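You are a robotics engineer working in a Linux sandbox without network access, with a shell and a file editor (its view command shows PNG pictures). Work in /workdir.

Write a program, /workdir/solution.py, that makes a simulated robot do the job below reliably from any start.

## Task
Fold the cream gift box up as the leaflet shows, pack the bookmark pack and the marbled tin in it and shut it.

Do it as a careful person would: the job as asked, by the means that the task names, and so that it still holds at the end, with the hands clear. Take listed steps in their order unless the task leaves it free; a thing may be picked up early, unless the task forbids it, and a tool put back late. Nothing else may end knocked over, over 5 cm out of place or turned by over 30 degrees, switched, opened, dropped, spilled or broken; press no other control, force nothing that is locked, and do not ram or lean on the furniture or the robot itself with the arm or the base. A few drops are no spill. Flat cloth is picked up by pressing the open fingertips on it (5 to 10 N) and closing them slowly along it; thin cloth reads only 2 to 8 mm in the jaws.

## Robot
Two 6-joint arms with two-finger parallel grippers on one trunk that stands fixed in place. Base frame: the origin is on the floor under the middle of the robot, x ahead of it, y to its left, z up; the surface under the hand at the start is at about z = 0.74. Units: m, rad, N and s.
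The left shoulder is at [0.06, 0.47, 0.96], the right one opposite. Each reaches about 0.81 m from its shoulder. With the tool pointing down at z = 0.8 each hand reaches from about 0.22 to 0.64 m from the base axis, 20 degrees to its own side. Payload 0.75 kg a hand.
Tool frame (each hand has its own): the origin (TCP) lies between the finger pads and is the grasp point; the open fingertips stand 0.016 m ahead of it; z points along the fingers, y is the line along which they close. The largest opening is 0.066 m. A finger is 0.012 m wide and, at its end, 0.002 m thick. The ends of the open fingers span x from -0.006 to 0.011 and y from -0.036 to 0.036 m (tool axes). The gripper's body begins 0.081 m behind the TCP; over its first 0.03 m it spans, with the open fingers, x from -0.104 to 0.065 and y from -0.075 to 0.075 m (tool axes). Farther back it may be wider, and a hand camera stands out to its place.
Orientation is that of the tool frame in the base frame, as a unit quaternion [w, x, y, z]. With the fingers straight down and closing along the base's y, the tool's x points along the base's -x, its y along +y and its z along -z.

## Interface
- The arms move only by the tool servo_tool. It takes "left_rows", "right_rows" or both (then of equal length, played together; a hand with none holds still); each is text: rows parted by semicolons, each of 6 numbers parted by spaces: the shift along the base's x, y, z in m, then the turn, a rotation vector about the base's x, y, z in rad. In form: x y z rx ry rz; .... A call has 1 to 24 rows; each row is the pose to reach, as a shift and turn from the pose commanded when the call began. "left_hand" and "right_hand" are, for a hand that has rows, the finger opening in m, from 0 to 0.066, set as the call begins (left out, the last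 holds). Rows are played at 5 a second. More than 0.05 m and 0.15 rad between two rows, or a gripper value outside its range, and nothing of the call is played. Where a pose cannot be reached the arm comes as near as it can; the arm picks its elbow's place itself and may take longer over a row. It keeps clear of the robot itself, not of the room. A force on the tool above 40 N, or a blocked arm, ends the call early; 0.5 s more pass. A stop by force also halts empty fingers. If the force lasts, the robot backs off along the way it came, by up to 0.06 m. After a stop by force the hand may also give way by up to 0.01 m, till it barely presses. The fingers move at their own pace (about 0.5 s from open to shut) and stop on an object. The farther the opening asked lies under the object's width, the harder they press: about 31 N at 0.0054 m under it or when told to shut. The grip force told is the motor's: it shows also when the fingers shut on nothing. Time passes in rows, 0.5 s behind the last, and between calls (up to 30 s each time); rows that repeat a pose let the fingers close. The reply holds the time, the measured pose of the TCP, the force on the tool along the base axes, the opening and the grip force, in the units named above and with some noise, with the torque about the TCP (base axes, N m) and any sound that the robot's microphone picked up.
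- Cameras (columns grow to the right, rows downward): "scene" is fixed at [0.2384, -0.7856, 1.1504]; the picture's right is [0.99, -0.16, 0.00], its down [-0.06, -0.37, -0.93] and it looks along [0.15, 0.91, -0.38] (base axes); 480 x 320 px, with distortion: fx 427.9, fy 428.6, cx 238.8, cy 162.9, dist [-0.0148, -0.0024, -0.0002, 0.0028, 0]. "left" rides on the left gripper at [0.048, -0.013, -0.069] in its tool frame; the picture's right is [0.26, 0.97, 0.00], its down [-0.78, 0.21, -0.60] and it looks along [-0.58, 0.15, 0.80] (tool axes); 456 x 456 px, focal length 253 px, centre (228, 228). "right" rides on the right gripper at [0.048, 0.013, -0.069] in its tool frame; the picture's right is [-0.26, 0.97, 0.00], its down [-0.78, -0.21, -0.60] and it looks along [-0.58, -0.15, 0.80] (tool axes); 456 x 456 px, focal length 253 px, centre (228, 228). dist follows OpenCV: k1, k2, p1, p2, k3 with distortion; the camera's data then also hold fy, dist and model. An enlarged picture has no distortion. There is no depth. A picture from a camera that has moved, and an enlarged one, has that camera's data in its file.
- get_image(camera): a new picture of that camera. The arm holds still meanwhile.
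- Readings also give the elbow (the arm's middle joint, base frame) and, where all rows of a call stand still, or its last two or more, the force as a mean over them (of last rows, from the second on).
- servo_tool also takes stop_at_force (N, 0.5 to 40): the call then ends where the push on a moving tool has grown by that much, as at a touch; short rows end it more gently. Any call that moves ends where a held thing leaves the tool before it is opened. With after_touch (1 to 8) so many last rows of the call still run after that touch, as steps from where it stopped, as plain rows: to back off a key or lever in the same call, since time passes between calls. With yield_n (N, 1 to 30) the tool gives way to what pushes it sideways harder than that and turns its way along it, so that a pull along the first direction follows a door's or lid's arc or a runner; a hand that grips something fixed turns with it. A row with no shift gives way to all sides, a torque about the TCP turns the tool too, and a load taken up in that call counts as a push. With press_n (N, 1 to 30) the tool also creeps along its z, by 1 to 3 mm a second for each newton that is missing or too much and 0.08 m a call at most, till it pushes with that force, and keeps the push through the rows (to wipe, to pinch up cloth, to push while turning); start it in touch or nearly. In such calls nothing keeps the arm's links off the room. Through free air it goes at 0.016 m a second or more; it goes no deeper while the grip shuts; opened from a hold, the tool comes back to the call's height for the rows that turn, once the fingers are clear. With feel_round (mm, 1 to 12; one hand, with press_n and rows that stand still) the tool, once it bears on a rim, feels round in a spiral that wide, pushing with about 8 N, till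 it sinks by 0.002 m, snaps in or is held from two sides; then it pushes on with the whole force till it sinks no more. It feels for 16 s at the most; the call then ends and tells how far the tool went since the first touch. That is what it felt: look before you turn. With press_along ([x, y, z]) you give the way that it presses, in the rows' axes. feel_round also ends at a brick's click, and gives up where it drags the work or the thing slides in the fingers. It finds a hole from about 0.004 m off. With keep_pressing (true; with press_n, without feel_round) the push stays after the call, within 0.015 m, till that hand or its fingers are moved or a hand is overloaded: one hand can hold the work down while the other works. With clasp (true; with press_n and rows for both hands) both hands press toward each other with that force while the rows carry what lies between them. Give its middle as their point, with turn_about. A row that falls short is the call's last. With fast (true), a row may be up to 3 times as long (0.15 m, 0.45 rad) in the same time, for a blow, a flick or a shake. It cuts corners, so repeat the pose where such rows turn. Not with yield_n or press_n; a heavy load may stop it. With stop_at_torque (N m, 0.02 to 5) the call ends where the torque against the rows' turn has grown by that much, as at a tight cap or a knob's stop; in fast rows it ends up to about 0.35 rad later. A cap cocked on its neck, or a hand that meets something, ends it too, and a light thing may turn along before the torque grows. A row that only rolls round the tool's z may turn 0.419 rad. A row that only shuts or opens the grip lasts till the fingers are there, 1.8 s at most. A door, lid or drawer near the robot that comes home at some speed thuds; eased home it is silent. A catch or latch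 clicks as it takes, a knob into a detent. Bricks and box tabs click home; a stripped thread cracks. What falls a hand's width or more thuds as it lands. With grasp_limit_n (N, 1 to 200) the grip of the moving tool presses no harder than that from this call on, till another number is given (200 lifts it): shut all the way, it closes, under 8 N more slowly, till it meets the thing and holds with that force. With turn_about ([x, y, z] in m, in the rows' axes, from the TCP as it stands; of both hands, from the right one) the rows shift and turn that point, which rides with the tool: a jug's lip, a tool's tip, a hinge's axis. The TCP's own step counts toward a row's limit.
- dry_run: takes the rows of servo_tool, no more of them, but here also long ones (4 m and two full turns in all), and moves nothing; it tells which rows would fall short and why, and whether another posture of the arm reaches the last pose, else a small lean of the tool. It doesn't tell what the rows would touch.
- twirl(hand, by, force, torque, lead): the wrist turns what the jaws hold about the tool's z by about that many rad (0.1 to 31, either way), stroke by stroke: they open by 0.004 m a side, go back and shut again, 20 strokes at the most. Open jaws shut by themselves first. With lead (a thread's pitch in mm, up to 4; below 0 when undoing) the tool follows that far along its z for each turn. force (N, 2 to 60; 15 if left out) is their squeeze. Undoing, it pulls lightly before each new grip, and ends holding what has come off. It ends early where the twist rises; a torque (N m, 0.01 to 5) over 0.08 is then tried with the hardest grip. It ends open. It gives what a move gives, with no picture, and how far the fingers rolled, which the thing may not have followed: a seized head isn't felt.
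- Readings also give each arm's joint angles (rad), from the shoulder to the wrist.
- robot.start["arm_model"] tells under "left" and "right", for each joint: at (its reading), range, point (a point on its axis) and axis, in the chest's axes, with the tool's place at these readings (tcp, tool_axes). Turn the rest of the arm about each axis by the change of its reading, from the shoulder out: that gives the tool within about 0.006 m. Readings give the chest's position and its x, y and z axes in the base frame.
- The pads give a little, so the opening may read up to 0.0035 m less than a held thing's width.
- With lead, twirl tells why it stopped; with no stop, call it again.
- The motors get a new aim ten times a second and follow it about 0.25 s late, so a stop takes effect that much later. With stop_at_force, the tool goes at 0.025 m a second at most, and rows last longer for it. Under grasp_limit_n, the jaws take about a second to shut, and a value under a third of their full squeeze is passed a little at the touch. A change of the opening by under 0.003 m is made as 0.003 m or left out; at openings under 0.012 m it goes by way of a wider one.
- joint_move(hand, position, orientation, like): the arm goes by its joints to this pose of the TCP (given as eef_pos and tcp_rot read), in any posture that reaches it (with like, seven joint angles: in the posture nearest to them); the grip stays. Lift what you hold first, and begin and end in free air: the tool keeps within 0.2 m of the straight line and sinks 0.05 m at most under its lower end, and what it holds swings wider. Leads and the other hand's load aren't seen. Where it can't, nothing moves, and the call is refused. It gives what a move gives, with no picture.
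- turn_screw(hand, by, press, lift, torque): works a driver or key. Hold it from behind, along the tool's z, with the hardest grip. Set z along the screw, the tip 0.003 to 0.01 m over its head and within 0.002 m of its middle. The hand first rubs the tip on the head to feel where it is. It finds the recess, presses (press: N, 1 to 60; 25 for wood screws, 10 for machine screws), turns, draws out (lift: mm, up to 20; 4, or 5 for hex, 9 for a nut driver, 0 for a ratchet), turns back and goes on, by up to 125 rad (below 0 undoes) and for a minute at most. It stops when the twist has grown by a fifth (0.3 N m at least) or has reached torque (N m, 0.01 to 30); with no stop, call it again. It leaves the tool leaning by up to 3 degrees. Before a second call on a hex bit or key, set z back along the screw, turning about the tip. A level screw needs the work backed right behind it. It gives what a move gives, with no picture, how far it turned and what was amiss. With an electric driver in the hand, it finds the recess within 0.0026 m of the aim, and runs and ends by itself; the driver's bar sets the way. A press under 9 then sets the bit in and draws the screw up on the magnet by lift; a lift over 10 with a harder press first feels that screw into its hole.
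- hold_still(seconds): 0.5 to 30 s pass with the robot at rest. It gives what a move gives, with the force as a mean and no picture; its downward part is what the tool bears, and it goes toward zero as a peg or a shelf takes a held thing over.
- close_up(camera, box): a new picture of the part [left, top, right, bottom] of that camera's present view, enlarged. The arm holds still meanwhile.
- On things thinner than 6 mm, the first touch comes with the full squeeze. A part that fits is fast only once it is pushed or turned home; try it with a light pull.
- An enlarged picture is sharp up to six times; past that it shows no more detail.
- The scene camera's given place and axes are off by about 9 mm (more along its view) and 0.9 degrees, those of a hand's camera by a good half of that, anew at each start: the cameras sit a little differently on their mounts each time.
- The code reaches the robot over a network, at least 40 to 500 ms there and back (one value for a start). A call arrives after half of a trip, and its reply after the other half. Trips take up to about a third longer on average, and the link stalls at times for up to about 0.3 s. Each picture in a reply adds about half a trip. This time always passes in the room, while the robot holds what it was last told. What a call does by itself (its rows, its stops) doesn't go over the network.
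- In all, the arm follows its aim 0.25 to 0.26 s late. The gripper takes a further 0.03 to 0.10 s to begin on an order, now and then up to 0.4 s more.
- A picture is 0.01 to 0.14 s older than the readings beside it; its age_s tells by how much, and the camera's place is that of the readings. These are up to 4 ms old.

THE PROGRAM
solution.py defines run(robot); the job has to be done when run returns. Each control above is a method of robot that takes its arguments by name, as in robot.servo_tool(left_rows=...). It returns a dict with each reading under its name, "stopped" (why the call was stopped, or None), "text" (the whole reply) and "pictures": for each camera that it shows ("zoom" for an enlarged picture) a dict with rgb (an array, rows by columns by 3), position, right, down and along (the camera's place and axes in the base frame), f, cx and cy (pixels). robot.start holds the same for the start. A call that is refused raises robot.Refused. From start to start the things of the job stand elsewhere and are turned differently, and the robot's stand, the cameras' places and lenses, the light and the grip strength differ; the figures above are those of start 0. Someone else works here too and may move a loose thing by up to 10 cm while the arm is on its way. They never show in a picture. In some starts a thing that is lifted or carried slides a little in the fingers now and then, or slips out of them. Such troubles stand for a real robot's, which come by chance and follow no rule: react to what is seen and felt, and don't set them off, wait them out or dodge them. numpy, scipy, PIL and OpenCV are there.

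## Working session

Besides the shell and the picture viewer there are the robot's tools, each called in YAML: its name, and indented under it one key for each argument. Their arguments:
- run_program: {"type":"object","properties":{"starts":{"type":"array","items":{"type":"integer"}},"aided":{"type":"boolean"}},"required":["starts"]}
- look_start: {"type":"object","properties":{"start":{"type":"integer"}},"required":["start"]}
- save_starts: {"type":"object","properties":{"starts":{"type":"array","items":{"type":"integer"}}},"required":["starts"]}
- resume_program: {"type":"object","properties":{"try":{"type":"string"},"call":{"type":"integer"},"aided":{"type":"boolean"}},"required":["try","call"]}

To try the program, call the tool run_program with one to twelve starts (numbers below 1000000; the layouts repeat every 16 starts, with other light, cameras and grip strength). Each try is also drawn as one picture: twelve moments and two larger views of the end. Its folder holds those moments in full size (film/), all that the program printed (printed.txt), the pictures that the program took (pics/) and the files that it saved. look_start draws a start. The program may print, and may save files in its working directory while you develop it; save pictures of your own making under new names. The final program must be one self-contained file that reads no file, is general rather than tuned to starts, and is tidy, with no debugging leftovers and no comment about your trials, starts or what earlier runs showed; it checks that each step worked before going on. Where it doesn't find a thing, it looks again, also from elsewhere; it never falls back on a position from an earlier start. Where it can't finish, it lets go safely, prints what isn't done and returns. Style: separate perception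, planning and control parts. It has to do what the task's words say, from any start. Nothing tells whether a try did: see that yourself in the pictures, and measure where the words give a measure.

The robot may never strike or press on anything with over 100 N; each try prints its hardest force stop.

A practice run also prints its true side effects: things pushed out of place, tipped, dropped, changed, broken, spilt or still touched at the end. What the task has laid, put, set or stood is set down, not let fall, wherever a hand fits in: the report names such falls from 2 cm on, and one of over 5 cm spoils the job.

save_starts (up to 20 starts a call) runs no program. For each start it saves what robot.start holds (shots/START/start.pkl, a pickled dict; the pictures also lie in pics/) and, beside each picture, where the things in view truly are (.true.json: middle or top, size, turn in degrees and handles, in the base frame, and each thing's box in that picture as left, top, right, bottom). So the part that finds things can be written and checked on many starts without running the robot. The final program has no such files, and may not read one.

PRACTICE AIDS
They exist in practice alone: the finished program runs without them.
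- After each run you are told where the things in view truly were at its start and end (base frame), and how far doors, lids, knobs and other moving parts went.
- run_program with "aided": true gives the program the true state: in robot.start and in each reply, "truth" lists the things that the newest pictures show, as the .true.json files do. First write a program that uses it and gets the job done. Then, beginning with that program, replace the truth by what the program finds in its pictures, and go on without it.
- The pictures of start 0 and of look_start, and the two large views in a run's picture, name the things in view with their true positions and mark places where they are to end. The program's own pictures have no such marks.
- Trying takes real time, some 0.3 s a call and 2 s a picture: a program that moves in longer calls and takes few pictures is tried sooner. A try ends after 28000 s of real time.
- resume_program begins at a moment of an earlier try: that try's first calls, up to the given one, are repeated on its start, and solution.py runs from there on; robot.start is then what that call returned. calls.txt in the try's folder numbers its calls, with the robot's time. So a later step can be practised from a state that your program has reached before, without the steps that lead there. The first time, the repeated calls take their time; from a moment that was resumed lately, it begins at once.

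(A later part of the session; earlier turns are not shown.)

```bash
cd /workdir; cat dev/h1.py tools/build.sh tools/ed.py; cat tmp/fk2.py; cat tmp/lib.py
```

```text
# ---------------- dev harness
import pickle,os,time,traceback,json
exec(open('/workdir/dev/conf.py').read())
NAMES={'front':'front wall','rim':'wall top','inner':'inner wall','back':'back wall','lid':'lid','flap':'lid flap'}
for _a,_b in (('near','left'),('far','right')):
    NAMES.update({_a+' side':_b+' side',_a+' front ear':_b+' front ear',_a+' back ear':_b+' back ear',_a+' wing':_b+' lid wing'})
SHORT={k:''.join(w[0] for w in k.split()) if ' ' in k else k[:2] for k in NAMES}
class H: pass
H.truth={}; H.calls=0; H.time=0; H.looks=0; H.fresh=set()
def log(*a):
    with open('log.txt','a') as f: print(*a,file=f)
def say(*a): print(*a); log(*a)
def note(r):
    if r.get('truth'): H.fresh=set()
    for t in r.get('truth',[]):
        n=t['name'].replace('cream gift box','').strip() or 'box'; H.truth[n]=t; H.fresh.add(n)
    H.time=r.get('time',H.time)
def true_angles(): return {k:H.truth[n]['now'] for k,n in NAMES.items() if n in H.truth}
def true_spot():
    T=H.truth; loc={'left side':(-91.5,0),'right side':(91.5,0),'front wall':(0,-66.6),'back wall':(0,66.6)}
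    ns=[n for n in loc if n in H.fresh]
    if len(ns)<2: return np.full(3,np.nan)
    A=np.array([loc[n] for n in ns]); B=1000*np.array([T[n]['pivot'][:2] for n in ns]); a=A-A.mean(0);bb=B-B.mean(0)
    y=np.arctan2((a[:,0]*bb[:,1]-a[:,1]*bb[:,0]).sum(),(a*bb).sum()); return np.r_[B.mean(0)-about(2,y)[:2,:2]@A.mean(0),y/DEG]
def angles_text(): return ' '.join('%s=%.0f'%(SHORT[k],v) for k,v in true_angles().items() if abs(v)>1.5 and NAMES[k] in H.fresh)
class Pk(pickle.Pickler):
    def persistent_id(s,o):
        if o is H.robot: return 'robot'
        if isinstance(o,type) and globals().get(o.__name__) is o: return o.__name__
class Un(pickle.Unpickler):
    def persistent_load(s,n): return H.robot if n=='robot' else globals()[n]
def dump(o,p):
    with open(p,'wb') as f: Pk(f).dump(o)
_call=Motion.call
def call(self,c,**k):
    H.calls+=1; r=_call(self,c,**k); note(r)
    if c=='servo_tool':
        hs=[h for h in HANDS if h+'_rows' in k]; sp=H.job.box.spot; A=frame_of(sp)[0]
        extra=[l for l in r['text'].split('\n') if 'heard' in l or 'out of reach' in l]
        log('  %d t%.0f'%(H.calls,H.time),*['%s n%d at %s miss %s w%.1f F%s'%(h[0].upper(),k[h+'_rows'].count(';')+1,to_local(sp,self.arms[h].pose.tip),(self.arms[h].pose.tip-self.arms[h].goal.tip)@A,self.arms[h].opening,np.round(np.array(r[h+'_ft_force'])@A)) for h in hs],'|',angles_text(),*extra)
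        if r['stopped']: say('STOP',H.calls,r['stopped'][:150])
        elif any('reach' in l for l in extra): say('REACH',H.calls,extra[-1][:150])
    return r
Motion.call=call
_shoot=Watch.shoot
def shoot(self,hand): H.shot=_shoot(self,hand); return H.shot
Watch.shoot=shoot
_adopt=Watch._adopt
def adopt(self,thing,fit): H.fits.append(fit); return _adopt(self,thing,fit)
Watch._adopt=adopt; H.fits=[]
_look=Watch.look
def look(self,hand,thing,searches=(NEAR,),load=None):
    prior=(thing.values.copy(),thing.doubts.copy()); H.fits=[]; eye=pickle.loads(pickle.dumps((self.arms[hand].eye.errors,self.arms[hand].eye.bias)))
    t0=time.process_time(); ok=_look(self,hand,thing,searches,load); H.looks+=1; f=H.fits[-1]; v=self.view(H.shot)
    dump(dict(rgb=H.shot.picture['rgb'],camera=v.camera,hidden=v.hidden,name=thing.name,prior=prior,fit=f,ok=ok,searches=searches,level=thing.level,others=[(o.name,o.values.copy(),o.level) for o in self.others(thing)],truth=true_angles(),fresh=[k for k in NAMES if NAMES[k] in H.fresh],spot=true_spot()),'look%03d.pkl'%H.calls)
    s='LOOK %d %s %s ok=%d q=%.2f n=%d tries=%d cpu%.1f spot %s d%s bias %s'%(H.calls,hand[0],thing.name,ok,quality(f),len(f.seen),len(H.fits),time.process_time()-t0,f.values[:3],f.values[:3]-prior[0][:3],self.arms[hand].eye.bias)
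    bad=not ok
    if thing.creases:
        e=f.values[:3]-true_spot(); e[2]=wrapped(e[2]); s+=' err %s'%e
        for k,a in true_angles().items():
            i=thing.index[k]
            if NAMES[k] in H.fresh and (abs(a)>1.5 or abs(f.values[i])>1.5):
                s+=' %s=%.0f/%.0f~%.0f'%(SHORT[k],f.values[i],a,f.doubts[i]); bad|=abs(f.values[i]-a)>max(7,3*f.doubts[i]) and k not in('rim','inner')
            if CHEAT and NAMES[k] in H.fresh: thing.expect(k,a,2 if a>3 else .5)
    else:
        t=H.truth.get(thing.name) or H.truth.get('marbled tin'); s+=' true %s %.0f'%(1000*np.array(t['centre']),t['yaw']) if t else ''
    (say if bad and LOUD else log)(s); return ok
Watch.look=look
_sight=Watch.sight_blank
def sight(self,shot):
    ok=_sight(self,shot); log('SIGHT',H.calls,shot.hand[0],ok,self.box.spot,true_spot()); return ok
Watch.sight_blank=sight
def run(robot):
    np.set_printoptions(precision=1,suppress=True,linewidth=250); H.robot=robot; first=0
    if RESUME:
        with open('/workdir/runs/%s/ck%02d.pkl'%RESUME,'rb') as f: job,H.calls,H.truth=Un(f).load()
        first=RESUME[1]
    else: note(robot.start); job=Job(robot)
    H.job=job; steps=job.steps()
    try:
        for k,(name,step) in enumerate(steps):
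            if k<first or k>=UNTIL: continue
            dump((job,H.calls,H.truth),'ck%02d.pkl'%k); log('== STEP',k,name,'call',H.calls); c0=H.calls
            job.take(step,TRIES); say('%d %s @%d-%d t%.0f'%(k,name.split()[-1],c0,H.calls,H.time),job.box.spot,angles_text())
        dump((job,H.calls,H.truth),'ck%02d.pkl'%min(UNTIL,len(steps)))
        if UNTIL>=len(steps): job.recover()
    except Trouble as e: say('FAILED',k,name,'@',H.calls,e,angles_text())
    except Exception: say(traceback.format_exc()[-900:])
#!/bin/bash
# usage: tools/build.sh [dev files...]  (none = final program)
cd /workdir; cat src/[a-z]_*.py "$@" > solution.py; python3 -m py_compile solution.py
import glob
def path(k): return glob.glob('/workdir/src/%s_*.py'%k)[0] if len(k)==1 else k
def sub(k, old, new, count=1):
    p=path(k); s=open(p).read(); assert old in s, (p, old[:70]); open(p,'w').write(s.replace(old,new,count))
def between(k, a, b, new):
    p=path(k); s=open(p).read(); i=s.index(a); j=s.index(b,i+1) if b else len(s); open(p,'w').write(s[:i]+new+s[j:])
import sys,os; sys.path.insert(0,'/workdir/tmp')
from fake import *
os.makedirs('/tmp/fk',exist_ok=True); os.chdir('/tmp/fk')
d=pickle.load(open('/workdir/runs/058_start%s/survey.pkl'%sys.argv[1],'rb'))
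r=Fake(int(sys.argv[1])); r.start=d['start']; job=Job(r); w=job.watch
w.search_blank(); w.calibration.spots.append(job.box.spot)
shots=[Shot(*s) for s in d['shots']]; seen=set(); S=[]
for s in shots[2:]:
    key=tuple(s.joints)
    if key not in seen: seen.add(key); S.append(s)
print(len(S))
for i,s in enumerate(S):
    if i%7<5: print(w.sight_blank(s),end=' ')
    else: w.survey.append(s)
for it in w.items: t=time.time(); print(w.search_item(it,w.survey[-8:]),it.spot,time.time()-t)
w.map_table(); print(job.box.spot)
def look(hand,thing,searches=None,load=None):
    thing.doubts[:]=1; return True
w.look=look; w.sight_blank=lambda s:True
oc=Folder._claw
def claw(self,site,c,a):
    oc(self,site,c,a); self.box.expect(site.creases[0],c.below+3,2)
Folder._claw=claw
oe=Folder._turn_ear
def ear(self,n,p): oe(self,n,p); self.box.expect(n,springback(p)+2,2)
Folder._turn_ear=ear
Packer._check_grip=lambda s,i:None
os_=Worker._stroke
def st(s,t,h,sp): print("   stroke",t.name,[(x.hand,x.point,x.turn[:,2].round(1)) for x in h],t.spot,sp[-1]); os_(s,t,h,sp)
Worker._stroke=st
for name,step in job.steps()[1:]:
    t=time.time(); step(); print(name,'t=%.0f n=%d cpu %.1f'%(r.t,r.n,time.time()-t),job.box.spot)
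import sys,pickle,glob,time,json
for _f in sorted(glob.glob('/workdir/src/[a-z]_*.py')): exec(compile(open(_f).read(),_f,'exec'))
sys.path.insert(0,'/workdir/tools'); from mont import mont
np.set_printoptions(precision=2,suppress=True,linewidth=200)
def qmat(q): return Rotation.from_quat([q[1],q[2],q[3],q[0]]).as_matrix()
def draw(rgb,thing,values,camera,hidden=None,others=(),scale=1):
    im=(255*(rgb/255.)**.75).astype(np.uint8)
    if hidden is not None: im[hidden>0,2]=np.minimum(255,im[hidden>0,2].astype(int)+60)
    im=cv2.resize(im,None,fx=scale,fy=scale,interpolation=cv2.INTER_CUBIC)
    e=Edges(thing,values,camera,1.5,others)
    for u in e.pixels: cv2.circle(im,tuple(np.clip((u+.5)*scale*4-2,-9999,9999).astype(int).tolist()),4,(255,0,0),-1,cv2.LINE_AA,2)
    return im
def truths(s):
    T={}
    for c in ('scene','left','right'):
        d=json.load(open(f'/workdir/shots/{s}/pics/000_{c}.true.json')); d=d if isinstance(d,list) else d['things']
        for t in d: T[t['name']]=t
    return T
```

```bash
cd /workdir; cat src/c_perception.py
```

```text
# ======================================================================================
# Perception
# ======================================================================================

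TABLE_CODE, SHADED_CODE = colour_code([COLOURS['table'], COLOURS['shaded']])

# The corners of one finger, in the tool frame, with y counted from its inner face.
FINGER = np.array([(x, y, z) for z, x_range, thickness in ((17, (-4, 9), 3), (-20, (-18, 23), 18),
                                                           (-50, (-30, 35), 30))
                   for x in x_range for y in (-1, thickness)], float)
# The outline of an open finger's end, as the hand's camera sees it.
FINGERTIP = np.array([(15.3, 43.3, -14), (9.5, 32.1, 13.7), (.2, 31.6, 12.7), (-9, 34, -14)])


class Camera:
    """A pinhole. The columns of `axes` are the picture's right, its down and the line of sight."""

    def __init__(self, position, axes, focal=250., centre=(0., 0.)):
        self.position, self.axes, self.focal, self.centre = position, axes, focal, np.array(centre)

    def project(self, points):
        seen = (points - self.position) @ self.axes
        depth = np.where(seen[..., 2:] > 5, seen[..., 2:], np.nan)
        return self.centre + self.focal * seen[..., :2] / depth

    def rays(self, pixels):
        return unit(np.c_[(pixels - self.centre) / self.focal, np.ones(len(pixels))]) @ self.axes.T

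    def moved(self, twist):
        return Camera(self.position + twist[:3], rotation(twist[3:]) @ self.axes, self.focal, self.centre)


def stated_camera(picture):
    """The camera of a picture, placed as the robot reads it."""
    left, _, right = np.linalg.svd(np.array([picture['right'], picture['down'], picture['along']]).T)
    return Camera(1000 * np.array(picture['position']), left @ right, picture['f'],
                  (picture['cx'] - .5, picture['cy'] - .5))


class View:
    """A picture, its camera, and which of its pixels the robot itself hides."""

    def __init__(self, picture, camera):
        self.camera = camera
        self.code = colour_code(picture['rgb'])
        self.hidden = np.zeros(self.code.shape[:2], np.uint8)
        self.blurred = {}

    def hide_fingers(self, tcp, turn, opening):
        for sign in (1, -1):
            pixels = self.camera.project((FINGER + [0, opening / 2, 0]) * [1, sign, 1] @ turn.T + tcp)
            pixels = pixels[np.isfinite(pixels[:, 0])].astype(np.int32)
            cv2.fillConvexPoly(self.hidden, cv2.convexHull(pixels), 1)

    def hide_balls(self, centres, radii):
        depths = (centres - self.camera.position) @ self.camera.axes[:, 2]
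        for pixel, radius, depth in zip(self.camera.project(centres), radii, depths):
            if depth > radius:
                cv2.circle(self.hidden, tuple(int(v) for v in pixel), int(self.camera.focal * radius / depth), 1, -1)

    def colours(self, pixels, blur):
        """Colour codes at a two-dimensional array of pixels; NaN where nothing is seen."""
        if not pixels.size:
            return np.zeros(pixels.shape[:2] + (3,))
        blur = round(2 * blur) / 2 + .2
        if blur not in self.blurred:
            self.blurred[blur] = cv2.GaussianBlur(self.code, (0, 0), blur)
            self.blurred[blur][cv2.dilate(self.hidden, np.ones((int(2 * blur) + 3,) * 2)) > 0] = np.nan
        pixels = np.clip(np.nan_to_num(pixels, nan=-9), -9, 9999).astype(np.float32)
        return cv2.remap(self.blurred[blur], pixels, None, cv2.INTER_LINEAR, borderValue=(np.nan,) * 3)


def render(pieces, eye, rays):
    """How far each ray gets among the (slab, frame) pieces, and the colour code that it meets."""
    depths, codes = np.full(len(rays), np.inf), np.tile(TABLE_CODE, (len(rays), 1))
    for slab, (axes, origin) in pieces:
        depth, face = slab.first_hit((eye - origin) @ axes, rays @ axes)
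        nearer = depth < depths
        shade = slab.is_card * np.clip(1 - 1.2 * slab.normals @ axes[2], 0, 1)
        palette = slab.codes + shade[:, None] * (SHADED_CODE - slab.codes)
        depths[nearer], codes[nearer] = depth[nearer], palette[face[nearer]]
    return depths, codes


class Edges:
    """The points on a thing's edges at which a camera should see a change of colour, `reach`
    pixels to either side."""

    def __init__(self, thing, values, camera, reach, others=()):
        frames = thing.frames(values)
        pieces = list(zip(thing.slabs, frames))
        pieces += [piece for other in others for piece in zip(other.slabs, other.frames())]
        points = thing.edge_points(values)
        tangents = np.vstack([slab.tangents @ axes.T for slab, (axes, _) in zip(thing.slabs, frames)])
        pixels = camera.project(points)
        runs = np.nan_to_num(camera.project(points + tangents) - pixels)
        pixels, normals = np.nan_to_num(pixels), unit(runs[:, ::-1] * [1, -1])
        probes = np.vstack([pixels, pixels - reach * normals, pixels + reach * normals])
        depths, codes = render(pieces, camera.position, camera.rays(probes))
        distances = np.linalg.norm(points - camera.position, axis=1)
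        contrast = np.subtract(*np.split(codes, 3)[1:])
        strength = np.linalg.norm(contrast, axis=1)
        foreshortening = np.linalg.norm(runs, axis=1) * distances / camera.focal
        self.chosen = (depths[:len(points)] > distances - 1.5) & (strength > .25) & (foreshortening > .3)
        parts = np.concatenate([[slab.part] * len(slab.points) for slab in thing.slabs])
        self.points, self.pixels, self.normals, self.parts, self.strength, self.contrast = (
            array[self.chosen] for array in (points, pixels, normals, parts, strength, unit(contrast)))

    def responses(self, view, offsets, reach):
        """How much of the expected change of colour shows at each offset across each edge."""
        side = lambda shift: view.colours(
            self.pixels[:, None] + (offsets + shift)[:, None] * self.normals[:, None], reach * .4)
        change = np.einsum('nok,nk->no', side(-reach) - side(reach), self.contrast)
        return change / self.strength[:, None]


def evidence(responses):
    """Edges that show count for a guess, edges that are missing count against it."""
    return np.nansum(np.clip(responses, -.3, .8) - .2, -1)


class Template:
    """Pairs of points to either side of a thing's edges, for coarse searches in steps of `step`."""

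    def __init__(self, thing, values, eye, step, most, others=()):
        self.step, self.middle = step, to_world(values[:3], [0, 0, 0])[0]
        sight = unit(self.middle - eye)
        right = unit(np.cross(sight, [0, 1, 0]))
        camera = Camera(eye, np.stack([right, np.cross(sight, right), sight], 1), np.linalg.norm(self.middle - eye))
        edges = Edges(thing, values, camera, .8 * step, others)
        sparse = slice(None, None, 1 + len(edges.points) // most)
        rays = [camera.rays(edges.pixels + sign * .8 * step * edges.normals) for sign in (-1, 1)]
        self.sides = [(eye + ray * (edges.points[:, 2:] - eye[2]) / ray[:, 2:])[sparse] for ray in rays]
        self.expected = (edges.contrast / edges.strength[:, None])[sparse]

    def best(self, guesses, place, views):
        """The guess that the pictures bear out best. `place` moves points as guesses say."""
        scores = np.zeros(len(guesses))
        for start in range(0, len(guesses), 4000):
            chunk = slice(start, start + 4000)
            sides = [place(guesses[chunk], side) for side in self.sides]
            for view in views:
                blur = .35 * self.step * view.camera.focal / np.linalg.norm(self.middle - view.camera.position)
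                first, second = (view.colours(view.camera.project(side), blur) for side in sides)
                scores[chunk] += evidence(np.einsum('snk,nk->sn', first - second, self.expected))
        return guesses[scores.argmax()]


def steps_up_to(limit, size):
    return size * np.arange(-np.ceil(limit / size), np.ceil(limit / size) + 1)


def search_spot(thing, values, views, span, turn_span, step, others=()):
    """The best spot within `span` and `turn_span` of the given one."""
    eye = views[0].camera.position if span < 150 else to_world(values[:3], 600 * UP)[0]
    template = Template(thing, values, eye, step, 200 if span > 50 else 600, others)
    shifts = steps_up_to(span, step)
    turns = steps_up_to(min(turn_span, thing.turn_limit), step / DEG / thing.radius)
    place = lambda spots, points: to_world(spots, to_local(values[:3], points))
    return template.best(values[:3] + grid(shifts, shifts, turns), place, views)


def search_camera(thing, view, span):
    """The camera, turned by up to `span` about each of its axes so that the thing shows best."""
    eye = view.camera.position
    template = Template(thing, thing.values, eye, 8, 200)
    turns = steps_up_to(span * DEG, 7 / np.linalg.norm(template.middle - eye))
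    guesses = grid(turns, turns, steps_up_to(span * DEG, 2 * DEG)) @ view.camera.axes.T
    best = template.best(guesses, lambda turns, points: eye + (points - eye) @ rotation(turns), [view])
    return view.camera.moved(np.r_[0, 0, 0, best])


def search_angle(thing, values, crease, view, others):
    """The angle of one crease, within its doubt, that the picture bears out best."""
    k = thing.index[crease]
    angles = thing.values[k] + np.arange(-2.5 * thing.doubts[k], 2.5 * thing.doubts[k] + 1, 2.5)
    scores = []
    for angle in angles[angles > -3]:
        edges = Edges(thing, np.r_[values[:k], angle, values[k + 1:]], view.camera, 2, others)
        best = np.max(edges.responses(view, np.arange(-2., 2.5), 2), 1)
        scores.append(evidence(best - .15) - .5 * ((angle - thing.values[k]) / thing.doubts[k]) ** 2)
    return angles[angles > -3][np.argmax(scores)]


Fit = namedtuple('Fit', 'values doubts camera camera_covariance seen matched')


def refine(thing, values, view, camera_doubts, radii, others=()):
    """Draws the thing's edges onto those of the picture, by moving the thing and the camera as
    far as their doubts allow. `radii` tells how many pixels off to look, round by round."""
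    count = len(values)
    prior = np.r_[thing.values, np.zeros(6)]
    firmness = np.r_[thing.doubts, camera_doubts] ** -2.
    state = np.r_[values, np.zeros(6)]
    for radius in radii:
        camera = view.camera.moved(state[count:])
        reach = max(1.5, radius / 3)
        edges = Edges(thing, state[:count], camera, reach, others)
        offsets = np.arange(-radius - .5, radius + .6, .5)
        responses = edges.responses(view, offsets, reach)
        seen = np.isfinite(responses[:, abs(offsets) <= 2.5]).all(1)
        responses = np.nan_to_num(responses)
        peaks = 1 + np.argmax((responses * np.exp(-.5 * (offsets / radius) ** 2))[:, 1:-1], 1)
        before, peak, after = (responses[np.arange(len(peaks)), peaks + k] for k in (-1, 0, 1))
        found = offsets[peaks] + .25 * np.clip((after - before) / np.maximum(2 * peak - before - after, 1e-3), -1, 1)
        trust = seen * np.clip(2.5 * peak - .3, 0, 1) * np.minimum(edges.strength, 1)
        across = lambda shift: np.sum((camera.project(edges.points + shift) - edges.pixels) * edges.normals, 1)
        gradient = np.nan_to_num(np.stack([across(axis) for axis in np.eye(3)], 1))
        motions = [thing.edge_points(state[:count] + change)[edges.chosen] - edges.points for change in .1 * np.eye(count)]
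        jacobian = np.c_[np.einsum('pnk,nk->np', 10 * np.array(motions), gradient), -gradient,
                         -np.cross(edges.points - camera.position, gradient)]
        change, scale = np.zeros(count + 6), max(.8, radius / 3)
        for _ in range(6):
            misfit = found - jacobian @ change
            weights = trust / (1 + (misfit / scale) ** 2) ** 2 / (2 * scale) ** 2
            covariance = np.linalg.inv(jacobian.T @ (jacobian * weights[:, None]) + np.diag(firmness))
            change = covariance @ (jacobian.T @ (weights * found) + firmness * (prior - state))
        state += change
    matched = seen & (peak > .25) & (abs(misfit) < 1.3)
    return Fit(state[:count], np.sqrt(np.diag(covariance))[:count], view.camera.moved(state[count:]),
               covariance[count:, count:], edges.parts[seen], edges.parts[matched])


def quality(fit):
    """The share of the edges in view that were found where the fit puts them."""
    return len(fit.matched) / (len(fit.seen) + 8)


# How far a camera may be off: its place, and its turn in rad.
CALIBRATED = np.array([2., 2., 2., .005, .005, .004])
UNCALIBRATED = np.array([15., 15., 15., .08, .08, .08])


def locate(thing, view, span, turn_span, others=()):
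    """Fits a thing that lies within `span` and `turn_span` of its last spot to a calibrated picture."""
    values = thing.values.copy()
    for step in [step for step in (18, 9) if span > 8 * step] + [3]:
        values[:3] = search_spot(thing, values, [view], span, turn_span, step, others)
        span, turn_span = 1.3 * step, 1.3 * step / DEG / thing.radius
    for crease, k in thing.index.items():
        if thing.doubts[k] > 2.5:
            values[k] = search_angle(thing, values, crease, view, others)
    return refine(thing, values, view, CALIBRATED, (5, 3, 2, 2), others)


def camera_by_fingers(pictures, camera):
    """Where a hand's camera sits in the tool frame, told by the outline of the open fingers."""
    brightness = np.mean([colour_code(picture['rgb'])[..., 0] for picture in pictures], 0)
    points, outward = [], []
    for outline in (FINGERTIP, FINGERTIP * [1, -1, 1]):
        pixels = camera.project(outline)
        for k in range(3):
            normal = unit((pixels[k + 1] - pixels[k])[::-1] * [1, -1])
            points.append(np.linspace(outline[k], outline[k + 1], 12)[2:-2])
            outward += [normal * np.sign(normal @ (pixels[k] - pixels.mean(0)))] * 8
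    shift = np.zeros(3)
    for span, step, blur in ((18, 2, 3), (3, .6, 1.2), (.6, .2, .8)):
        shifts = shift + grid(*[steps_up_to(span, step)] * 3)
        pixels, blurred = camera.project(np.vstack(points) - shifts[:, None]), cv2.GaussianBlur(brightness, (0, 0), blur)
        outside, inside = (cv2.remap(blurred, np.float32(pixels + side * blur * np.array(outward)), None, cv2.INTER_LINEAR)
                           for side in (1, -1))
        shift = shifts[np.minimum(outside - inside, 1).sum(1).argmax()]
    return camera.position + shift


class HandEye:
    """Where a hand and its camera truly are. `errors` holds each joint's offset, how that grows
    with its angle, and the camera's turn on its mount; `bias` is what the latest look adds."""

    SPREAD = np.r_[.02, .02, .02, .04, .04, .07, .01, .01, .01, .004, .008, .002, .01, .01, .01]
    USUAL_JOINTS = np.array([0., .6, 1.1, 0., 1.3, 0.])

    def __init__(self, hand, tcp, turn, camera):
        self.hand, self.errors, self.bias = hand, np.zeros(len(self.SPREAD)), np.zeros(3)
        self.mount = Camera((camera.position - tcp) @ turn, turn.T @ camera.axes, camera.focal, camera.centre)
        self.camera_place = self.mount.position

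    def joints_of(self, stated):
        turn = stated.axes @ self.mount.axes.T
        return joints_for(self.hand, stated.position - turn @ self.mount.position, turn)

    def offsets(self, joints):
        return self.errors[:6] + self.errors[6:12] * (joints - self.USUAL_JOINTS)

    def tool(self, joints):
        return tool_pose(self.hand, joints + self.offsets(joints))

    def camera(self, joints):
        (tcp, turn), tilt = self.tool(joints), rotation(self.errors[12:])
        return Camera(tcp + turn @ (TIP + tilt @ (self.camera_place - TIP)), turn @ tilt @ self.mount.axes,
                      self.mount.focal, self.mount.centre)

    def settle(self, joints, found):
        """Takes in where a picture showed the camera to be."""
        due, tip = self.camera(joints), aim_of_tool(*self.tool(joints)).tip
        self.bias = found.position + found.axes @ due.axes.T @ (tip - due.position) - tip


class Calibration:
    """Finds both hands' errors, and the spots at which the blank lay, from all its sightings."""

    NOISE = np.diag([.8, .8, .8, .003, .003, .002]) ** 2

    def __init__(self, eyes):
        self.eyes, self.spots, self.sightings = eyes, [], []

    def count(self, hand):
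        return sum(sighting[0] == hand for sighting in self.sightings)

    def add(self, hand, joints, fit):
        """Takes in where the camera was found to be, from the blank at its latest spot."""
        axes, origin = frame_of(fit.values[:3])
        whitening = np.linalg.inv(np.linalg.cholesky(fit.camera_covariance + self.NOISE))
        self.sightings.append((hand, joints, len(self.spots) - 1, whitening,
                               (fit.camera.position - origin) @ axes, axes.T @ fit.camera.axes))
        start = np.concatenate([self.eyes[hand].errors for hand in HANDS] + self.spots)
        self._adopt(least_squares(self._misfits, start, args=(np.array(self.spots),), x_scale='jac',
                                  loss='soft_l1', f_scale=2).x)

    def _adopt(self, state):
        count = len(HandEye.SPREAD)
        self.eyes['left'].errors, self.eyes['right'].errors, spots = np.split(state, [count, 2 * count])
        self.spots = list(spots.reshape(-1, 3))

    def _misfits(self, state, guesses):
        self._adopt(state)
        misfits = [eye.errors / eye.SPREAD for eye in self.eyes.values()] + list((self.spots - guesses) / 100)
        for hand, joints, k, whitening, position, axes in self.sightings:
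            due, (turn, origin) = self.eyes[hand].camera(joints), frame_of(self.spots[k])
            misfits.append(whitening @ np.r_[origin + turn @ position - due.position, rotvec(turn @ axes @ due.axes.T)])
        return np.concatenate(misfits)


class TableMap:
    """Where the table top lies bare, and where something stands on it or beside it."""

    CELL, CORNER, SHAPE = 8., np.array([120., -640.]), (100, 170)

    def __init__(self, sightings, covered):
        """`sightings` pairs each view with the things that lay in it; `covered` are things
        that are taken to have table under them."""
        cells = self.CORNER + self.CELL * grid(*map(range, self.SHAPE))
        cells = np.c_[cells, np.full(len(cells), TABLE)]
        bare, other = np.zeros((2, len(cells)))
        for view, things in sightings:
            rays = unit(cells - view.camera.position)
            pieces = [piece for thing in things for piece in zip(thing.slabs, thing.frames())]
            screened = np.isfinite(render(pieces, view.camera.position, rays)[0])
            colours = view.colours(view.camera.project(cells)[:, None], 1.5)[:, 0]
            near_blank = ndimage.binary_dilation(screened.reshape(self.SHAPE), iterations=6).ravel()
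            screened = ndimage.binary_dilation(screened.reshape(self.SHAPE)).ravel()
            seen = np.isfinite(colours[:, 0]) & ~screened & (rays[:, 2] < -.45)
            if np.sum(seen & near_blank) > 30:
                usual = np.quantile(colours[seen & near_blank, 1], .3)
                alike = colours[:, 1] < usual + .25
                bare += seen & alike
                other += seen & ~alike
        under = [render(zip(thing.slabs, thing.frames()), to_world(thing.spot, 5000 * UP)[0],
                        unit(cells - to_world(thing.spot, 5000 * UP)[0]))[0] < np.inf for thing in covered]
        table = (2 * bare > other) | (np.any(under, 0) & (other == 0))
        table = ndimage.median_filter(table.reshape(self.SHAPE), 3)
        table = ndimage.binary_fill_holes(ndimage.binary_closing(table, iterations=3))
        table = ndimage.binary_opening(table, iterations=3)
        patches, _ = ndimage.label(table)
        self.table = patches == 1 + np.argmax(np.bincount(patches[table])[1:])
        in_front = (np.cumsum(self.table, 0) == 0) & self.table.any(0)
        patches, _ = ndimage.label(~self.table & ~in_front)
        self.standing = np.isin(patches, patches[-1][patches[-1] > 0])
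        depth = lambda area: self.CELL * (ndimage.distance_transform_edt(area) - ndimage.distance_transform_edt(~area))
        self._support, self._clearance = depth(self.table), depth(~self.standing)

    def _read(self, field, points):
        index = np.moveaxis((points[..., :2] - self.CORNER) / self.CELL, -1, 0)
        return ndimage.map_coordinates(field, index, order=1, mode='nearest')

    def support(self, points):
        """How far inside the table's edges the points lie."""
        return self._read(self._support, points)

    def clearance(self, points):
        """How far the points lie from anything that stands."""
        return self._read(self._clearance, points)
```

```bash
cd /workdir; ls runs | tail -12; sed 's/  */ /g' runs/060_start12/log.txt | cut -c1-190 | sed -n '/STEP 3/,$p' | head -130
```

```text
058_start12
058_start15
058_start2
058_start7
059_start1
059_start10
059_start12
059_start7
060_start1
060_start10
060_start12
060_start2
== STEP 3 fold the sides up call 98
 99 t150 L n10 at [116.5 24.1 98.9] miss [6. 9.1 4.4] w65.5 F[-9. 10. -2.] | 
 100 t151 L n3 at [112. 15.3 76.6] miss [1.5 0.3 4.1] w65.5 F[ 2. -1. 2.] | 
LOOK 101 l box ok=1 q=0.91 n=89 tries=1 cpu0.2 spot [390.6 138.2 -0.1] d[ 0.2 -1.2 0.2] bias [-0.1 0.6 1. ] err [-0.9 -1. 0.4]
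 102 t152 L n2 at [113.4 14.7 24.8] miss [ 1.7 -0.3 3.6] w65.5 F[-10. 7. 2.] | 
 103 t154 L n5 at [113. 15.6 2.4] miss [1.4 0.6 1.3] w65.5 F[ 5. -5. 21.] | 
 104 t155 L n4 at [110.3 15.9 2.6] miss [1.7 0.9 1.4] w57.7 F[-5. 4. 19.] | 
 105 t157 L n5 at [105.2 15.5 18.3] miss [ 2.9 0.5 -0.1] w51.9 F[ 8. -5. 17.] | fs=41
 106 t159 L n6 at [113.5 15.3 63. ] miss [1.8 0.3 2.7] w65.9 F[-12. 8. 0.] | fs=16
 107 t160 L n2 at [113.1 15.3 93. ] miss [ 2.6 0.3 -1.5] w65.9 F[ 1. -1. -5.] | fs=16
 108 t161 L n3 at [112.1 15.9 74.5] miss [1.6 0.9 2. ] w65.9 F[-2. 1. 3.] | fs=16
LOOK 109 l box ok=1 q=0.88 n=107 tries=1 cpu0.5 spot [384. 138.3 -0.2] d[-6.6 0.1 -0. ] bias [ 0.5 -0. 1. ] err [-0.7 -3.7 0.5] fs=16/16~3
 110 t163 L n2 at [110.5 13.7 38.4] miss [ 0.6 -1.3 2.7] w65.9 F[ 1. -2. 4.] | fs=16
 111 t165 L n6 at [109.6 14.8 3.5] miss [-0.2 -0.2 1. ] w65.9 F[ 3. -2. 22.] | fs=16
 112 t166 L n4 at [106.3 14.7 3.3] miss [-0.6 -0.3 0.8] w59.7 F[ 2. -2. 22.] | fs=16
 113 t168 L n6 at [96. 15.2 20.8] miss [-0.1 0.2 -0.5] w47.6 F[ 6. -5. 16.] | fs=68
 114 t170 L n7 at [109.8 15. 62.2] miss [ 1.2 -0. 1.9] w63.6 F[-11. 8. 1.] | fs=33
 115 t171 L n2 at [110.5 14.6 93.4] miss [-0. -0.4 -1.1] w63.6 F[-0. -1. -5.] | fs=33
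 116 t172 L n3 at [111. 15.1 74.7] miss [0.5 0.1 2.2] w63.6 F[ 2. -1. 4.] | fs=33
LOOK 117 l box ok=1 q=0.91 n=80 tries=1 cpu0.5 spot [375.6 142.6 0. ] d[-8.4 4.3 0.2] bias [ 0.6 -0.3 0.3] err [ 0.1 -1.9 0.4] fs=35/33~2
 118 t174 L n1 at [103.1 14.7 46. ] miss [-1. -0.3 -2.1] w63.6 F[ 13. -10. -6.] | fs=33
 119 t176 L n6 at [103.4 15.2 2.6] miss [-0.7 0.2 0.1] w63.6 F[ 4. -4. 21.] | fs=33
 120 t177 L n4 at [99. 15.2 2.7] miss [-2.1 0.2 0.2] w54.6 F[ 0. 0. 23.] | fs=38
 121 t179 L n6 at [79.9 14.6 12.7] miss [-5.2 -0.4 -5.8] w24.2 F[ 3. -4. 14.] | fs=119
 122 t184 L n24 at [78.3 16.4 10.9] miss [4.8 1.4 4.5] w2.3 F[ 6. -4. 21.] | fs=139 ffe=-6 fbe=-6
 123 t185 L n1 at [78.3 16.4 10.9] miss [4.8 1.4 4.5] w2.3 F[ 6. -4. 21.] | fs=139 ffe=-6 fbe=-6
 124 t187 L n1 at [77.3 18.3 9.9] miss [0.1 3.3 0.1] w16.4 F[-0. 1. 10.] | fs=124
 125 t188 L n1 at [81.9 18. 12.1] miss [0.2 3. 0.1] w26.1 F[-2. 2. 11.] | fs=107
 126 t189 L n5 at [92.3 16.5 16. ] miss [2.5 1.5 1.9] w38.2 F[-7. 6. 2.] | fs=80
 127 t191 L n3 at [97.6 16.2 64.7] miss [1.5 1.2 0. ] w50.3 F[-0. -1. -5.] | fs=80
 128 t192 L n2 at [110.8 15.4 94.3] miss [ 0.3 0.4 -0.2] w65.9 F[-10. 7. -0.] | fs=80
 129 t193 L n3 at [111.2 15.8 75. ] miss [0.7 0.8 2.5] w65.9 F[ 2. -1. 3.] | fs=80
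LOOK 130 l box ok=1 q=0.81 n=93 tries=1 cpu0.7 spot [370.6 145.7 0.2] d[-5. 3.1 0.2] bias [ 0.3 -0.2 0.4] err [-0.9 -0.8 0.6] fs=80/80~1
 131 t195 L n5 at [-111.5 -1.7 93.9] miss [-1. -1.7 -0.6] w65.9 F[ 5. -8. -2.] | fs=80
 132 t196 L n3 at [-111.7 -0.1 72.3] miss [-1.2 -0.1 -0.2] w65.9 F[-0. -2. 4.] | fs=80
LOOK 133 l box ok=1 q=0.86 n=89 tries=1 cpu0.2 spot [370.4 145.6 -0.4] d[-0.2 -0. -0.6] bias [0.2 0. 0.7] err [-1.1 -0.9 0. ] fs=80/80~2
 134 t198 L n2 at [-111.8 0.1 21.8] miss [-0.1 0.1 0.4] w65.9 F[ 1. -2. 3.] | fs=80
 135 t199 L n5 at [-111.7 0.4 8.4] miss [0. 0.4 7.3] w65.9 F[ 2. -1. 4.] | fs=80 left hand out of reach, approached as far as the arm can: row 3 (row 3: the arm would meet the robot's body; 
REACH 135 left hand out of reach, approached as far as the arm can: row 3 (row 3: the arm would meet the robot's body; short by 0.007 m and 0.0 rad)
 136 t201 L n4 at [-112.5 0.8 6.8] miss [-3.9 0.8 5.6] w42.1 F[-1. 1. 2.] | fs=80 left hand out of reach, approached as far as the arm can: row 1 (row 1: the arm would meet the robot's body;
REACH 136 left hand out of reach, approached as far as the arm can: row 1 (row 1: the arm would meet the robot's body; short by 0.029 m and 0.052 rad)
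 137 t203 L n6 at [-103. 9.4 3.8] miss [ -6.2 9.4 -11.1] w0.0 F[-3. -1. 7.] | fs=80
 138 t204 L n6 at [-106.2 3.2 56.8] miss [-2.5 3.2 -3.5] w50.3 F[ 5. -8. -3.] | fs=80
 139 t206 L n2 at [-111.7 3. 90.8] miss [-1.2 3. -3.7] w65.5 F[ 0. -1. -6.] | fs=80
 140 t207 L n3 at [-112.5 3.7 69.1] miss [-2. 3.7 -3.4] w65.5 F[ 2. -1. 4.] | fs=80
LOOK 141 l box ok=1 q=0.80 n=110 tries=1 cpu0.5 spot [385.7 142.2 0.2] d[15.3 -3.4 0.6] bias [-1. 0.2 0.1] err [-3.6 0.7 0.4] ns=14/0~2 fs=80/80~2
 142 t208 L n2 at [-111.4 0.5 20.9] miss [ 0.3 0.5 -0.2] w65.5 F[-3. 5. 3.] | fs=80
 143 t210 L n5 at [-109.9 -0.9 0.9] miss [ 1.7 -0.9 -0.1] w65.5 F[-4. 6. 22.] | fs=80
 144 t211 L n4 at [-107.1 -0.7 1.2] miss [ 1.6 -0.7 -0. ] w59.3 F[-0. 2. 22.] | fs=80
 145 t213 L n5 at [-103.2 -0.5 17.5] miss [-0.3 -0.5 -1.1] w52.3 F[-5. 0. 18.] | ns=42 fs=80
 146 t215 L n6 at [-112.3 0.1 59.4] miss [-0.6 0.1 -0.8] w65.9 F[ 5. -8. -3.] | ns=16 fs=80
 147 t216 L n2 at [-110. 0.5 94.1] miss [ 0.5 0.5 -0.4] w65.9 F[-1. 1. -6.] | ns=16 fs=80
 148 t217 L n3 at [-109.9 1.1 71.4] miss [ 0.6 1.1 -1.1] w65.9 F[ 1. -2. 4.] | ns=16 fs=80
LOOK 149 l box ok=1 q=0.87 n=110 tries=1 cpu0.4 spot [390.8 139.9 0.1] d[ 5.1 -2.3 -0.1] bias [-0.3 0.1 0.8] err [-1. -0.9 0.1] ns=18/16~2 fs=80/80~2
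 150 t218 L n2 at [-111.2 -0.3 36. ] miss [-1.3 -0.3 0.3] w65.9 F[-4. 6. 3.] | ns=16 fs=80
 151 t220 L n6 at [-110.7 1.5 2.9] miss [-0.9 1.5 0.4] w65.9 F[-1. 3. 26.] | ns=16 fs=80
 152 t222 L n4 at [-107.4 1.5 3.2] miss [-0.6 1.5 0.7] w58.1 F[ 1. 0. 23.] | ns=16 fs=80
 153 t224 L n6 at [-102.5 2.7 20.1] miss [-6.5 2.7 -0.9] w44.5 F[-7. 4. 21.] | ns=65 fs=80
 154 t226 L n8 at [-110.7 -1. 59.1] miss [-3.6 -1. -1.2] w60.1 F[ 4. -9. -3.] | ns=32 fs=80
 155 t227 L n2 at [-111.7 0.1 94.6] miss [-1.2 0.1 0.1] w65.9 F[ 1. -0. -7.] | ns=32 fs=80
 156 t228 L n3 at [-113.1 0.3 71.8] miss [-2.6 0.3 -0.7] w65.9 F[ 2. -1. 4.] | ns=32 fs=80
LOOK 157 l box ok=1 q=0.91 n=87 tries=1 cpu0.5 spot [396.5 139.4 0.9] d[ 5.7 -0.5 0.8] bias [-0.4 -0. -0. ] err [-2. 0.1 0.3] ns=33/32~1 fs=80/80~2
 158 t230 L n1 at [-105.5 0.9 48. ] miss [-0.8 0.9 0.7] w65.9 F[-4. 7. 3.] | ns=32 fs=80
 159 t231 L n6 at [-105.4 1.8 2.2] miss [-0.7 1.8 -0.3] w65.9 F[ 2. -2. 24.] | ns=32 fs=80
 160 t233 L n4 at [-101.8 1.8 2.3] miss [-0.1 1.8 -0.2] w56.2 F[ 2. -1. 19.] | ns=32 fs=80
 161 t235 L n6 at [-86.8 3. 16.8] miss [-0.8 3. -2. ] w35.1 F[-1. -1. 18.] | ns=102 fs=80
 162 t240 L n24 at [-81.9 4.9 5.8] miss [-7.8 4.9 -0.6] w6.6 F[-8. 6. 23.] | ns=142 nfe=-17 nbe=-17 fs=80
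 163 t241 L n1 at [-81.8 4.9 5.8] miss [-7.7 4.9 -0.6] w6.6 F[-8. 6. 24.] | ns=142 nfe=-18 nbe=-18 fs=80
 164 t242 L n1 at [-83.9 3.8 8.5] miss [-6.1 3.8 -1.3] w15.2 F[ 7. -3. 11.] | ns=123 nfe=-2 nbe=-2 fs=80
 165 t244 L n1 at [-86.4 2. 12.1] miss [-4.1 2. 0. ] w25.7 F[ 6. -3. 10.] | ns=104 nfe=-2 nbe=-2 fs=80
 166 t245 L n5 at [-93.3 0.2 13.3] miss [-2.9 0.2 -0.9] w37.8 F[ 6. -8. -5.] | ns=82 nfe=-2 nbe=-2 fs=80
 167 t246 L n3 at [-99.2 -0.5 64.6] miss [-2.6 -0.5 -0.1] w49.9 F[ 5. -6. -4.] | ns=82 nfe=-2 nbe=-2 fs=80
 168 t247 L n2 at [-111.6 -0.3 93.9] miss [-1.1 -0.3 -0.6] w65.9 F[ 4. -8. -4.] | ns=82 nfe=-2 nbe=-2 fs=80
 169 t248 L n3 at [-112.5 0.2 72.1] miss [-2. 0.2 -0.4] w65.9 F[ 1. -0. 3.] | ns=82 nfe=-2 nbe=-2 fs=80
LOOK 170 l box ok=1 q=0.56 n=79 tries=1 cpu0.7 spot [402.6 136.4 1. ] d[ 6.1 -3. 0.1] bias [-0.4 0.2 0. ] err [0.3 0.4 0.3] ns=80/82~2 nfe=0/-2~1 nbe=0/-2~2 fs=80/80~2
3 up @98-170 t248 [402.6 136.4 1. ] ns=82 nfe=-2 nbe=-2 fs=80
== STEP 4 crease the inner wall call 170
 171 t251 L n5 at [ -1.5 190.8 94.1] miss [-1.5 0.8 -1.4] w65.9 F[ 8. -3. -3.] | ns=82 nfe=-2 nbe=-2 fs=80
 172 t252 L n3 at [ -2. 190.9 72.9] miss [-2. 0.9 -0.6] w65.9 F[ 0. -1. 5.] | ns=82 nfe=-2 nbe=-2 fs=80
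LOOK 173 l box ok=1 q=0.83 n=203 tries=1 cpu0.2 spot [402. 135.5 0.9] d[-0.5 -0.8 -0.1] bias [0.3 0.4 0.9] err [-0.2 -0.5 0.2] ns=82/82~1 nfe=-2/-2~0 nbe=-2/-2~0 fs=80/80~1
 174 t254 L n5 at [ -0.2 191.4 3.5] miss [-0.2 1.4 0. ] w39.8 F[ 2. -1. 13.] | ns=82 nfe=-2 nbe=-2 fs=80
 175 t255 L n1 at [ -5.6 193.3 3.7] miss [ 5.7 -1.3 0.2] w39.0 F[11. -4. 9.] | ns=82 nfe=-2 nbe=-2 fs=80
 176 t256 L n2 at [ -9.7 194.7 3.7] miss [1.6 0.1 0.2] w39.0 F[11. -4. 9.] | ns=82 nfe=-2 nbe=-2 fs=79
 177 t258 L n4 at [ 1.6 190.8 103.5] miss [1.6 0.8 0. ] w65.9 F[-0. -0. -6.] | ns=82 nfe=-2 nbe=-2 fs=79
LOOK 178 l box ok=1 q=0.90 n=220 tries=1 cpu0.2 spot [387.6 139.3 2.9] d[-3.3 -0.7 1.9] bias [ 0.3 -0.1 0.5] err [-0.6 -1.2 0.1] ns=82/82~1 nfe=-2/-2~0 nbe=-2/-2~0 fs=79/79~1
 179 t260 L n9 at [ -3. -136.5 96.7] miss [-3. -0.5 2.2] w65.9 F[-10. 15. 0.] | ns=82 nfe=-2 nbe=-2 fs=79
 180 t262 L n3 at [ -0.5 -136. 73.4] miss [-0.5 -0. 0.9] w65.9 F[-1. 3. 2.] | ns=82 nfe=-2 nbe=-2 fs=79
LOOK 181 l box ok=1 q=0.92 n=87 tries=1 cpu0.2 spot [387.3 139.6 3. ] d[-0.3 0.3 0.2] bias [ 0.1 -0.1 -0.5] err [-1. -0.9 0.3] ns=82/82~2 nfe=-2/-2~0 nbe=-2/-2~0 fs=80/79~1
 182 t263 L n2 at [ 2.4 -137.8 23.9] miss [ 2.4 -0.6 2.9] w65.9 F[-10. 16. 1.] | ns=82 nfe=-2 nbe=-2 fs=79
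 183 t265 L n5 at [ 1.3 -135.6 1.1] miss [1.3 1.7 0.1] w65.1 F[-4. 7. 22.] | ns=82 nfe=-2 nbe=-2 fs=79
 184 t266 L n4 at [ 1.2 -135.5 1.1] miss [ 1.2 -1.2 -0.1] w60.8 F[-4. 5. 19.] | ns=82 nfe=-2 nbe=-2 fs=79
 185 t269 L n5 at [ 0.6 -130.5 17.3] miss [ 0.6 -1.5 -1.7] w53.4 F[ 7. -10. 15.] | ri=26 in=14 ns=82 nfe=-2 nbe=-2 fs=79
 186 t270 L n6 at [ 1.1 -137.7 62.5] miss [ 1.1 -0.4 2.2] w65.9 F[-9. 14. 1.] | ri=8 ns=82 nfe=-2 nbe=-2 fs=79
 187 t272 L n2 at [ 1.2 -134.9 93.2] miss [ 1.2 1.1 -1.3] w65.9 F[ 8. -12. -3.] | ri=8 ns=82 nfe=-2 nbe=-2 fs=79
 188 t273 L n3 at [ 1.8 -136. 74.6] miss [ 1.8 -0. 2.1] w65.9 F[ 2. -2. 3.] | ri=8 ns=82 nfe=-2 nbe=-2 fs=79
LOOK 189 l box ok=1 q=0.93 n=103 tries=1 cpu0.5 spot [384.6 146.7 2.6] d[-2.7 7.1 -0.5] bias [ 0.2 -0.5 -0.1] err [-0.9 -1.3 0.2] ri=10/8~3 ns=82/82~2 nfe=-2/-2~0 nbe=-2/-2~0 fs=79/79~1
4 wall @170-189 t273 [384.6 146.7 2.6] ri=8 ns=82 nfe=-2 nbe=-2 fs=79
== STEP 5 turn the back ears in call 189
 190 t275 L n6 at [-91.7 106.3 96.9] miss [ 1.5 1.1 -0.1] w40.2 F[ 5. -5. -3.] | ri=8 ns=82 nfe=-2 nbe=-2 fs=79
 191 t276 L n3 at [-92. 107.3 73.8] miss [ 1.2 2.1 -1.2] w40.2 F[ 1. -1. 4.] | ri=8 ns=82 nfe=-2 nbe=-2 fs=79
LOOK 192 l box ok=1 q=0.65 n=76 tries=1 cpu0.2 spot [385.2 146.8 2.8] d[0.6 0.1 0.3] bias [-0.4 -0.1 -0.2] err [-0.3 -1.2 0.4] ri=8/8~2 ns=80/82~1 nfe=-2/-2~0 nbe=-2/-2~0 fs=79/79~2
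 193 t279 R n9 at [ -1.2 -89. 40.4] miss [-1.2 1. 1.4] w60.1 F[2. 1. 3.] | ri=8 ns=82 nfe=-2 nbe=-2 fs=79
 194 t281 R n3 at [ -1.9 -88.3 18.7] miss [-1.9 1.7 1.7] w60.1 F[-9. -8. 5.] | ri=8 ns=82 nfe=-2 nbe=-2 fs=79
 195 t282 R n4 at [ -1.9 -88.2 6.2] miss [-1.9 1.8 1.2] w60.1 F[-4. -6. 19.] | ri=8 ns=82 nfe=-2 nbe=-2 fs=79
 196 t283 L n3 at [-100.1 107.4 30.2] miss [-0.4 2.3 0.2] w30.0 F[ 1. -2. 4.] | ri=8 ns=82 nfe=-2 nbe=-2 fs=79
 197 t284 L n3 at [-95. 107.2 29.7] miss [ 0.4 2. -0.3] w8.6 F[-5. 5. 2.] | ri=8 ns=82 nfe=-2 fs=79
 198 t290 L n20 at [-59.9 35.7 29.2] miss [11.3 9.2 -0.8] w4.3 F[7. 3. 5.] | ri=8 ns=86 nfe=-2 nbe=135 fs=79
 199 t291 L n12 at [-59.2 39.1 30.3] miss [22.2 16.6 0.3] w13.7 F[1. 1. 0.] | ri=8 ns=83 nfe=-2 nbe=126 fs=79
STOP 199 stopped in row 4 (left hand): the arm was blocked (hand on the other arm); the commanded pose is now the measured one
 200 t292 L n3 at [-60.2 39.7 70.6] miss [-1. 0.6 -1.2] w25.4 F[ 0. -0. -6.] | ri=8 ns=74 nfe=-2 nbe=73 fs=79
 201 t293 R n3 at [ -3.2 -87.9 65.9] miss [-1.5 -2.3 -5.9] w65.9 F[ 0. -0. -5.] | ri=8 ns=74 nfe=-2 nbe=73 fs=79
 202 t295 L n4 at [-48.8 125.3 219.7] miss [ 0.3 -0.5 -2.3] w65.5 F[ 1. -0. -5.] | ri=8 ns=74 nfe=-2 nbe=73 fs=79
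 203 t296 L n3 at [-49.9 126.4 196.9] miss [-0.8 0.7 -3.1] w65.5 F[-0. -1. 4.] | ri=8 ns=74 nfe=-2 nbe=73 fs=79
 204 t298 R n8 at [ -76. -413.1 220.7] miss [-0.4 0.5 -1.3] w65.9 F[7. 4. 1.] | ns=74 nfe=-2 nbe=73 fs=79
 205 t299 R n3 at [ -76.2 -415.2 195.8] miss [-0.6 -1.6 -4.2] w65.9 F[1. 1. 5.] | ns=74 nfe=-2 nbe=73 fs=79
FAILED 5 turn the back ears in @ 205 stopped in row 4 (left hand): the arm was blocked (hand on the other arm); the commanded pose is now the measured one ns=74 nfe=-2 nbe=73 fs=79
```

```bash
cd /workdir; sed 's/  */ /g' runs/060_start10/log.txt | cut -c1-200 | grep -B12 -A4 '^STOP' | head -40; sed 's/  */ /g' runs/060_start1/log.txt | cut -c1-200 | grep -E 'STEP|STOP|REACH|FAILED|^[0-9]' | head -30
```

```text
 172 t317 L n5 at [88.3 17.6 13.6] miss [-1.1 2.6 -0.5] w38.4 F[-7. 5. 2.] | fs=81
 173 t319 L n3 at [93. 17. 64.7] miss [-2.6 2. -0. ] w50.4 F[-8. 6. 1.] | fs=81
 174 t320 L n2 at [107.6 16.5 94.4] miss [-2.9 1.5 -0.1] w66.1 F[-11. 6. 0.] | fs=81
 175 t322 L n3 at [111. 14.7 73.7] miss [ 0.5 -0.3 1.2] w66.1 F[ 1. -1. 4.] | fs=81
LOOK 176 l box ok=1 q=0.73 n=93 tries=1 cpu0.7 spot [397.4 170.9 -1.2] d[-6.1 4.2 0.1] bias [ 0.4 -0.3 0.6] err [-4.8 -2.6 -0.2] fs=82/81~1
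 177 t325 L n5 at [ 4. 191.6 97.4] miss [4. 1.6 1.9] w66.1 F[ 7. -2. -3.] | fs=81
 178 t326 L n3 at [ 1.3 191.6 73.7] miss [1.3 1.6 0.2] w66.1 F[1. 0. 4.] | fs=81
LOOK 179 l box ok=1 q=0.80 n=192 tries=1 cpu0.2 spot [396.3 172.1 -1.1] d[-1.1 1.2 0.1] bias [ 0.6 -0.5 1.3] err [-5.9 -1.4 -0.1] fs=81/81~1
 180 t329 L n5 at [ 0.3 190. 2.3] miss [ 0.3 -0. -1.2] w39.5 F[-0. 0. 12.] | fs=81
 181 t330 L n3 at [ 24.5 186.8 2.3] miss [-8.4 -1.8 -1.2] w39.2 F[-11. 2. 13.] | fs=81
 182 t332 L n2 at [ 30.8 187.3 2.2] miss [-2.1 -1.3 -1.3] w39.2 F[-11. 2. 12.] | fs=81
 183 t333 L n4 at [ -1.5 189.1 2.9] miss [ -1.5 -0.9 -100.6] w60.2 F[ 7. -2. -3.] | fs=81
STOP 183 stopped in row 1 (left hand): the force on the tool passed its limit at 40 N (the readings are from after the stop); the commanded pose is now the mea
 184 t334 L n3 at [ -5.3 187.7 66.5] miss [-3.8 -1.3 -3.8] w66.1 F[ 0. -1. -6.] | fs=81
 185 t336 R n2 at [ -88.8 -442. 206.9] miss [ 0.9 0.3 -0.3] w65.5 F[ 0. 1. -6.] | fs=81
 186 t338 L n8 at [-102.9 99.6 217.9] miss [-2. 1.6 -4.1] w66.1 F[ 2. -1. -5.] | fs=81
 187 t340 L n3 at [-101.9 98.5 197. ] miss [-1. 0.5 -3. ] w66.1 F[ 0. -0. 3.] | fs=81
== STEP 0 find the things call 0
0 things @0-47 t81 [375.8 7. -35.2] 
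== STEP 1 make room call 47
1 room @47-47 t81 [375.8 7. -35.2] 
== STEP 2 lay the blank ready call 47
2 ready @47-92 t165 [389. 149.2 -1.2] 
== STEP 3 fold the sides up call 92
REACH 129 left hand out of reach, approached as far as the arm can: row 2 (row 2: the arm would meet the robot's body; short by 0.004 m and 0.0 rad)
REACH 130 left hand out of reach, approached as far as the arm can: row 1 (row 1: the arm would meet the robot's body; short by 0.03 m and 0.052 rad)
REACH 131 left hand out of reach, approached as far as the arm can: row 1 (row 1: the arm would meet the robot's body; short by 0.012 m and 0.07 rad)
REACH 137 left hand out of reach, approached as far as the arm can: row 2 (row 2: the arm would meet the robot's body; short by 0.003 m and 0.0 rad)
REACH 138 left hand out of reach, approached as far as the arm can: row 1 (row 1: the arm would meet the robot's body; short by 0.028 m and 0.052 rad)
3 up @92-177 t304 [405.7 143.5 0.7] ns=81 fs=80
== STEP 4 crease the inner wall call 177
4 wall @177-188 t319 [404.3 148.5 0.4] ri=7 ns=81 fs=80
== STEP 5 turn the back ears in call 188
STOP 198 stopped in row 4 (left hand): the arm was blocked (hand on the other arm); the commanded pose is now the measured one
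FAILED 5 turn the back ears in @ 204 stopped in row 4 (left hand): the arm was blocked (hand on the other arm); the commanded pose is now the measured one ri=7 ns=76 nbe=74 fs=80
```

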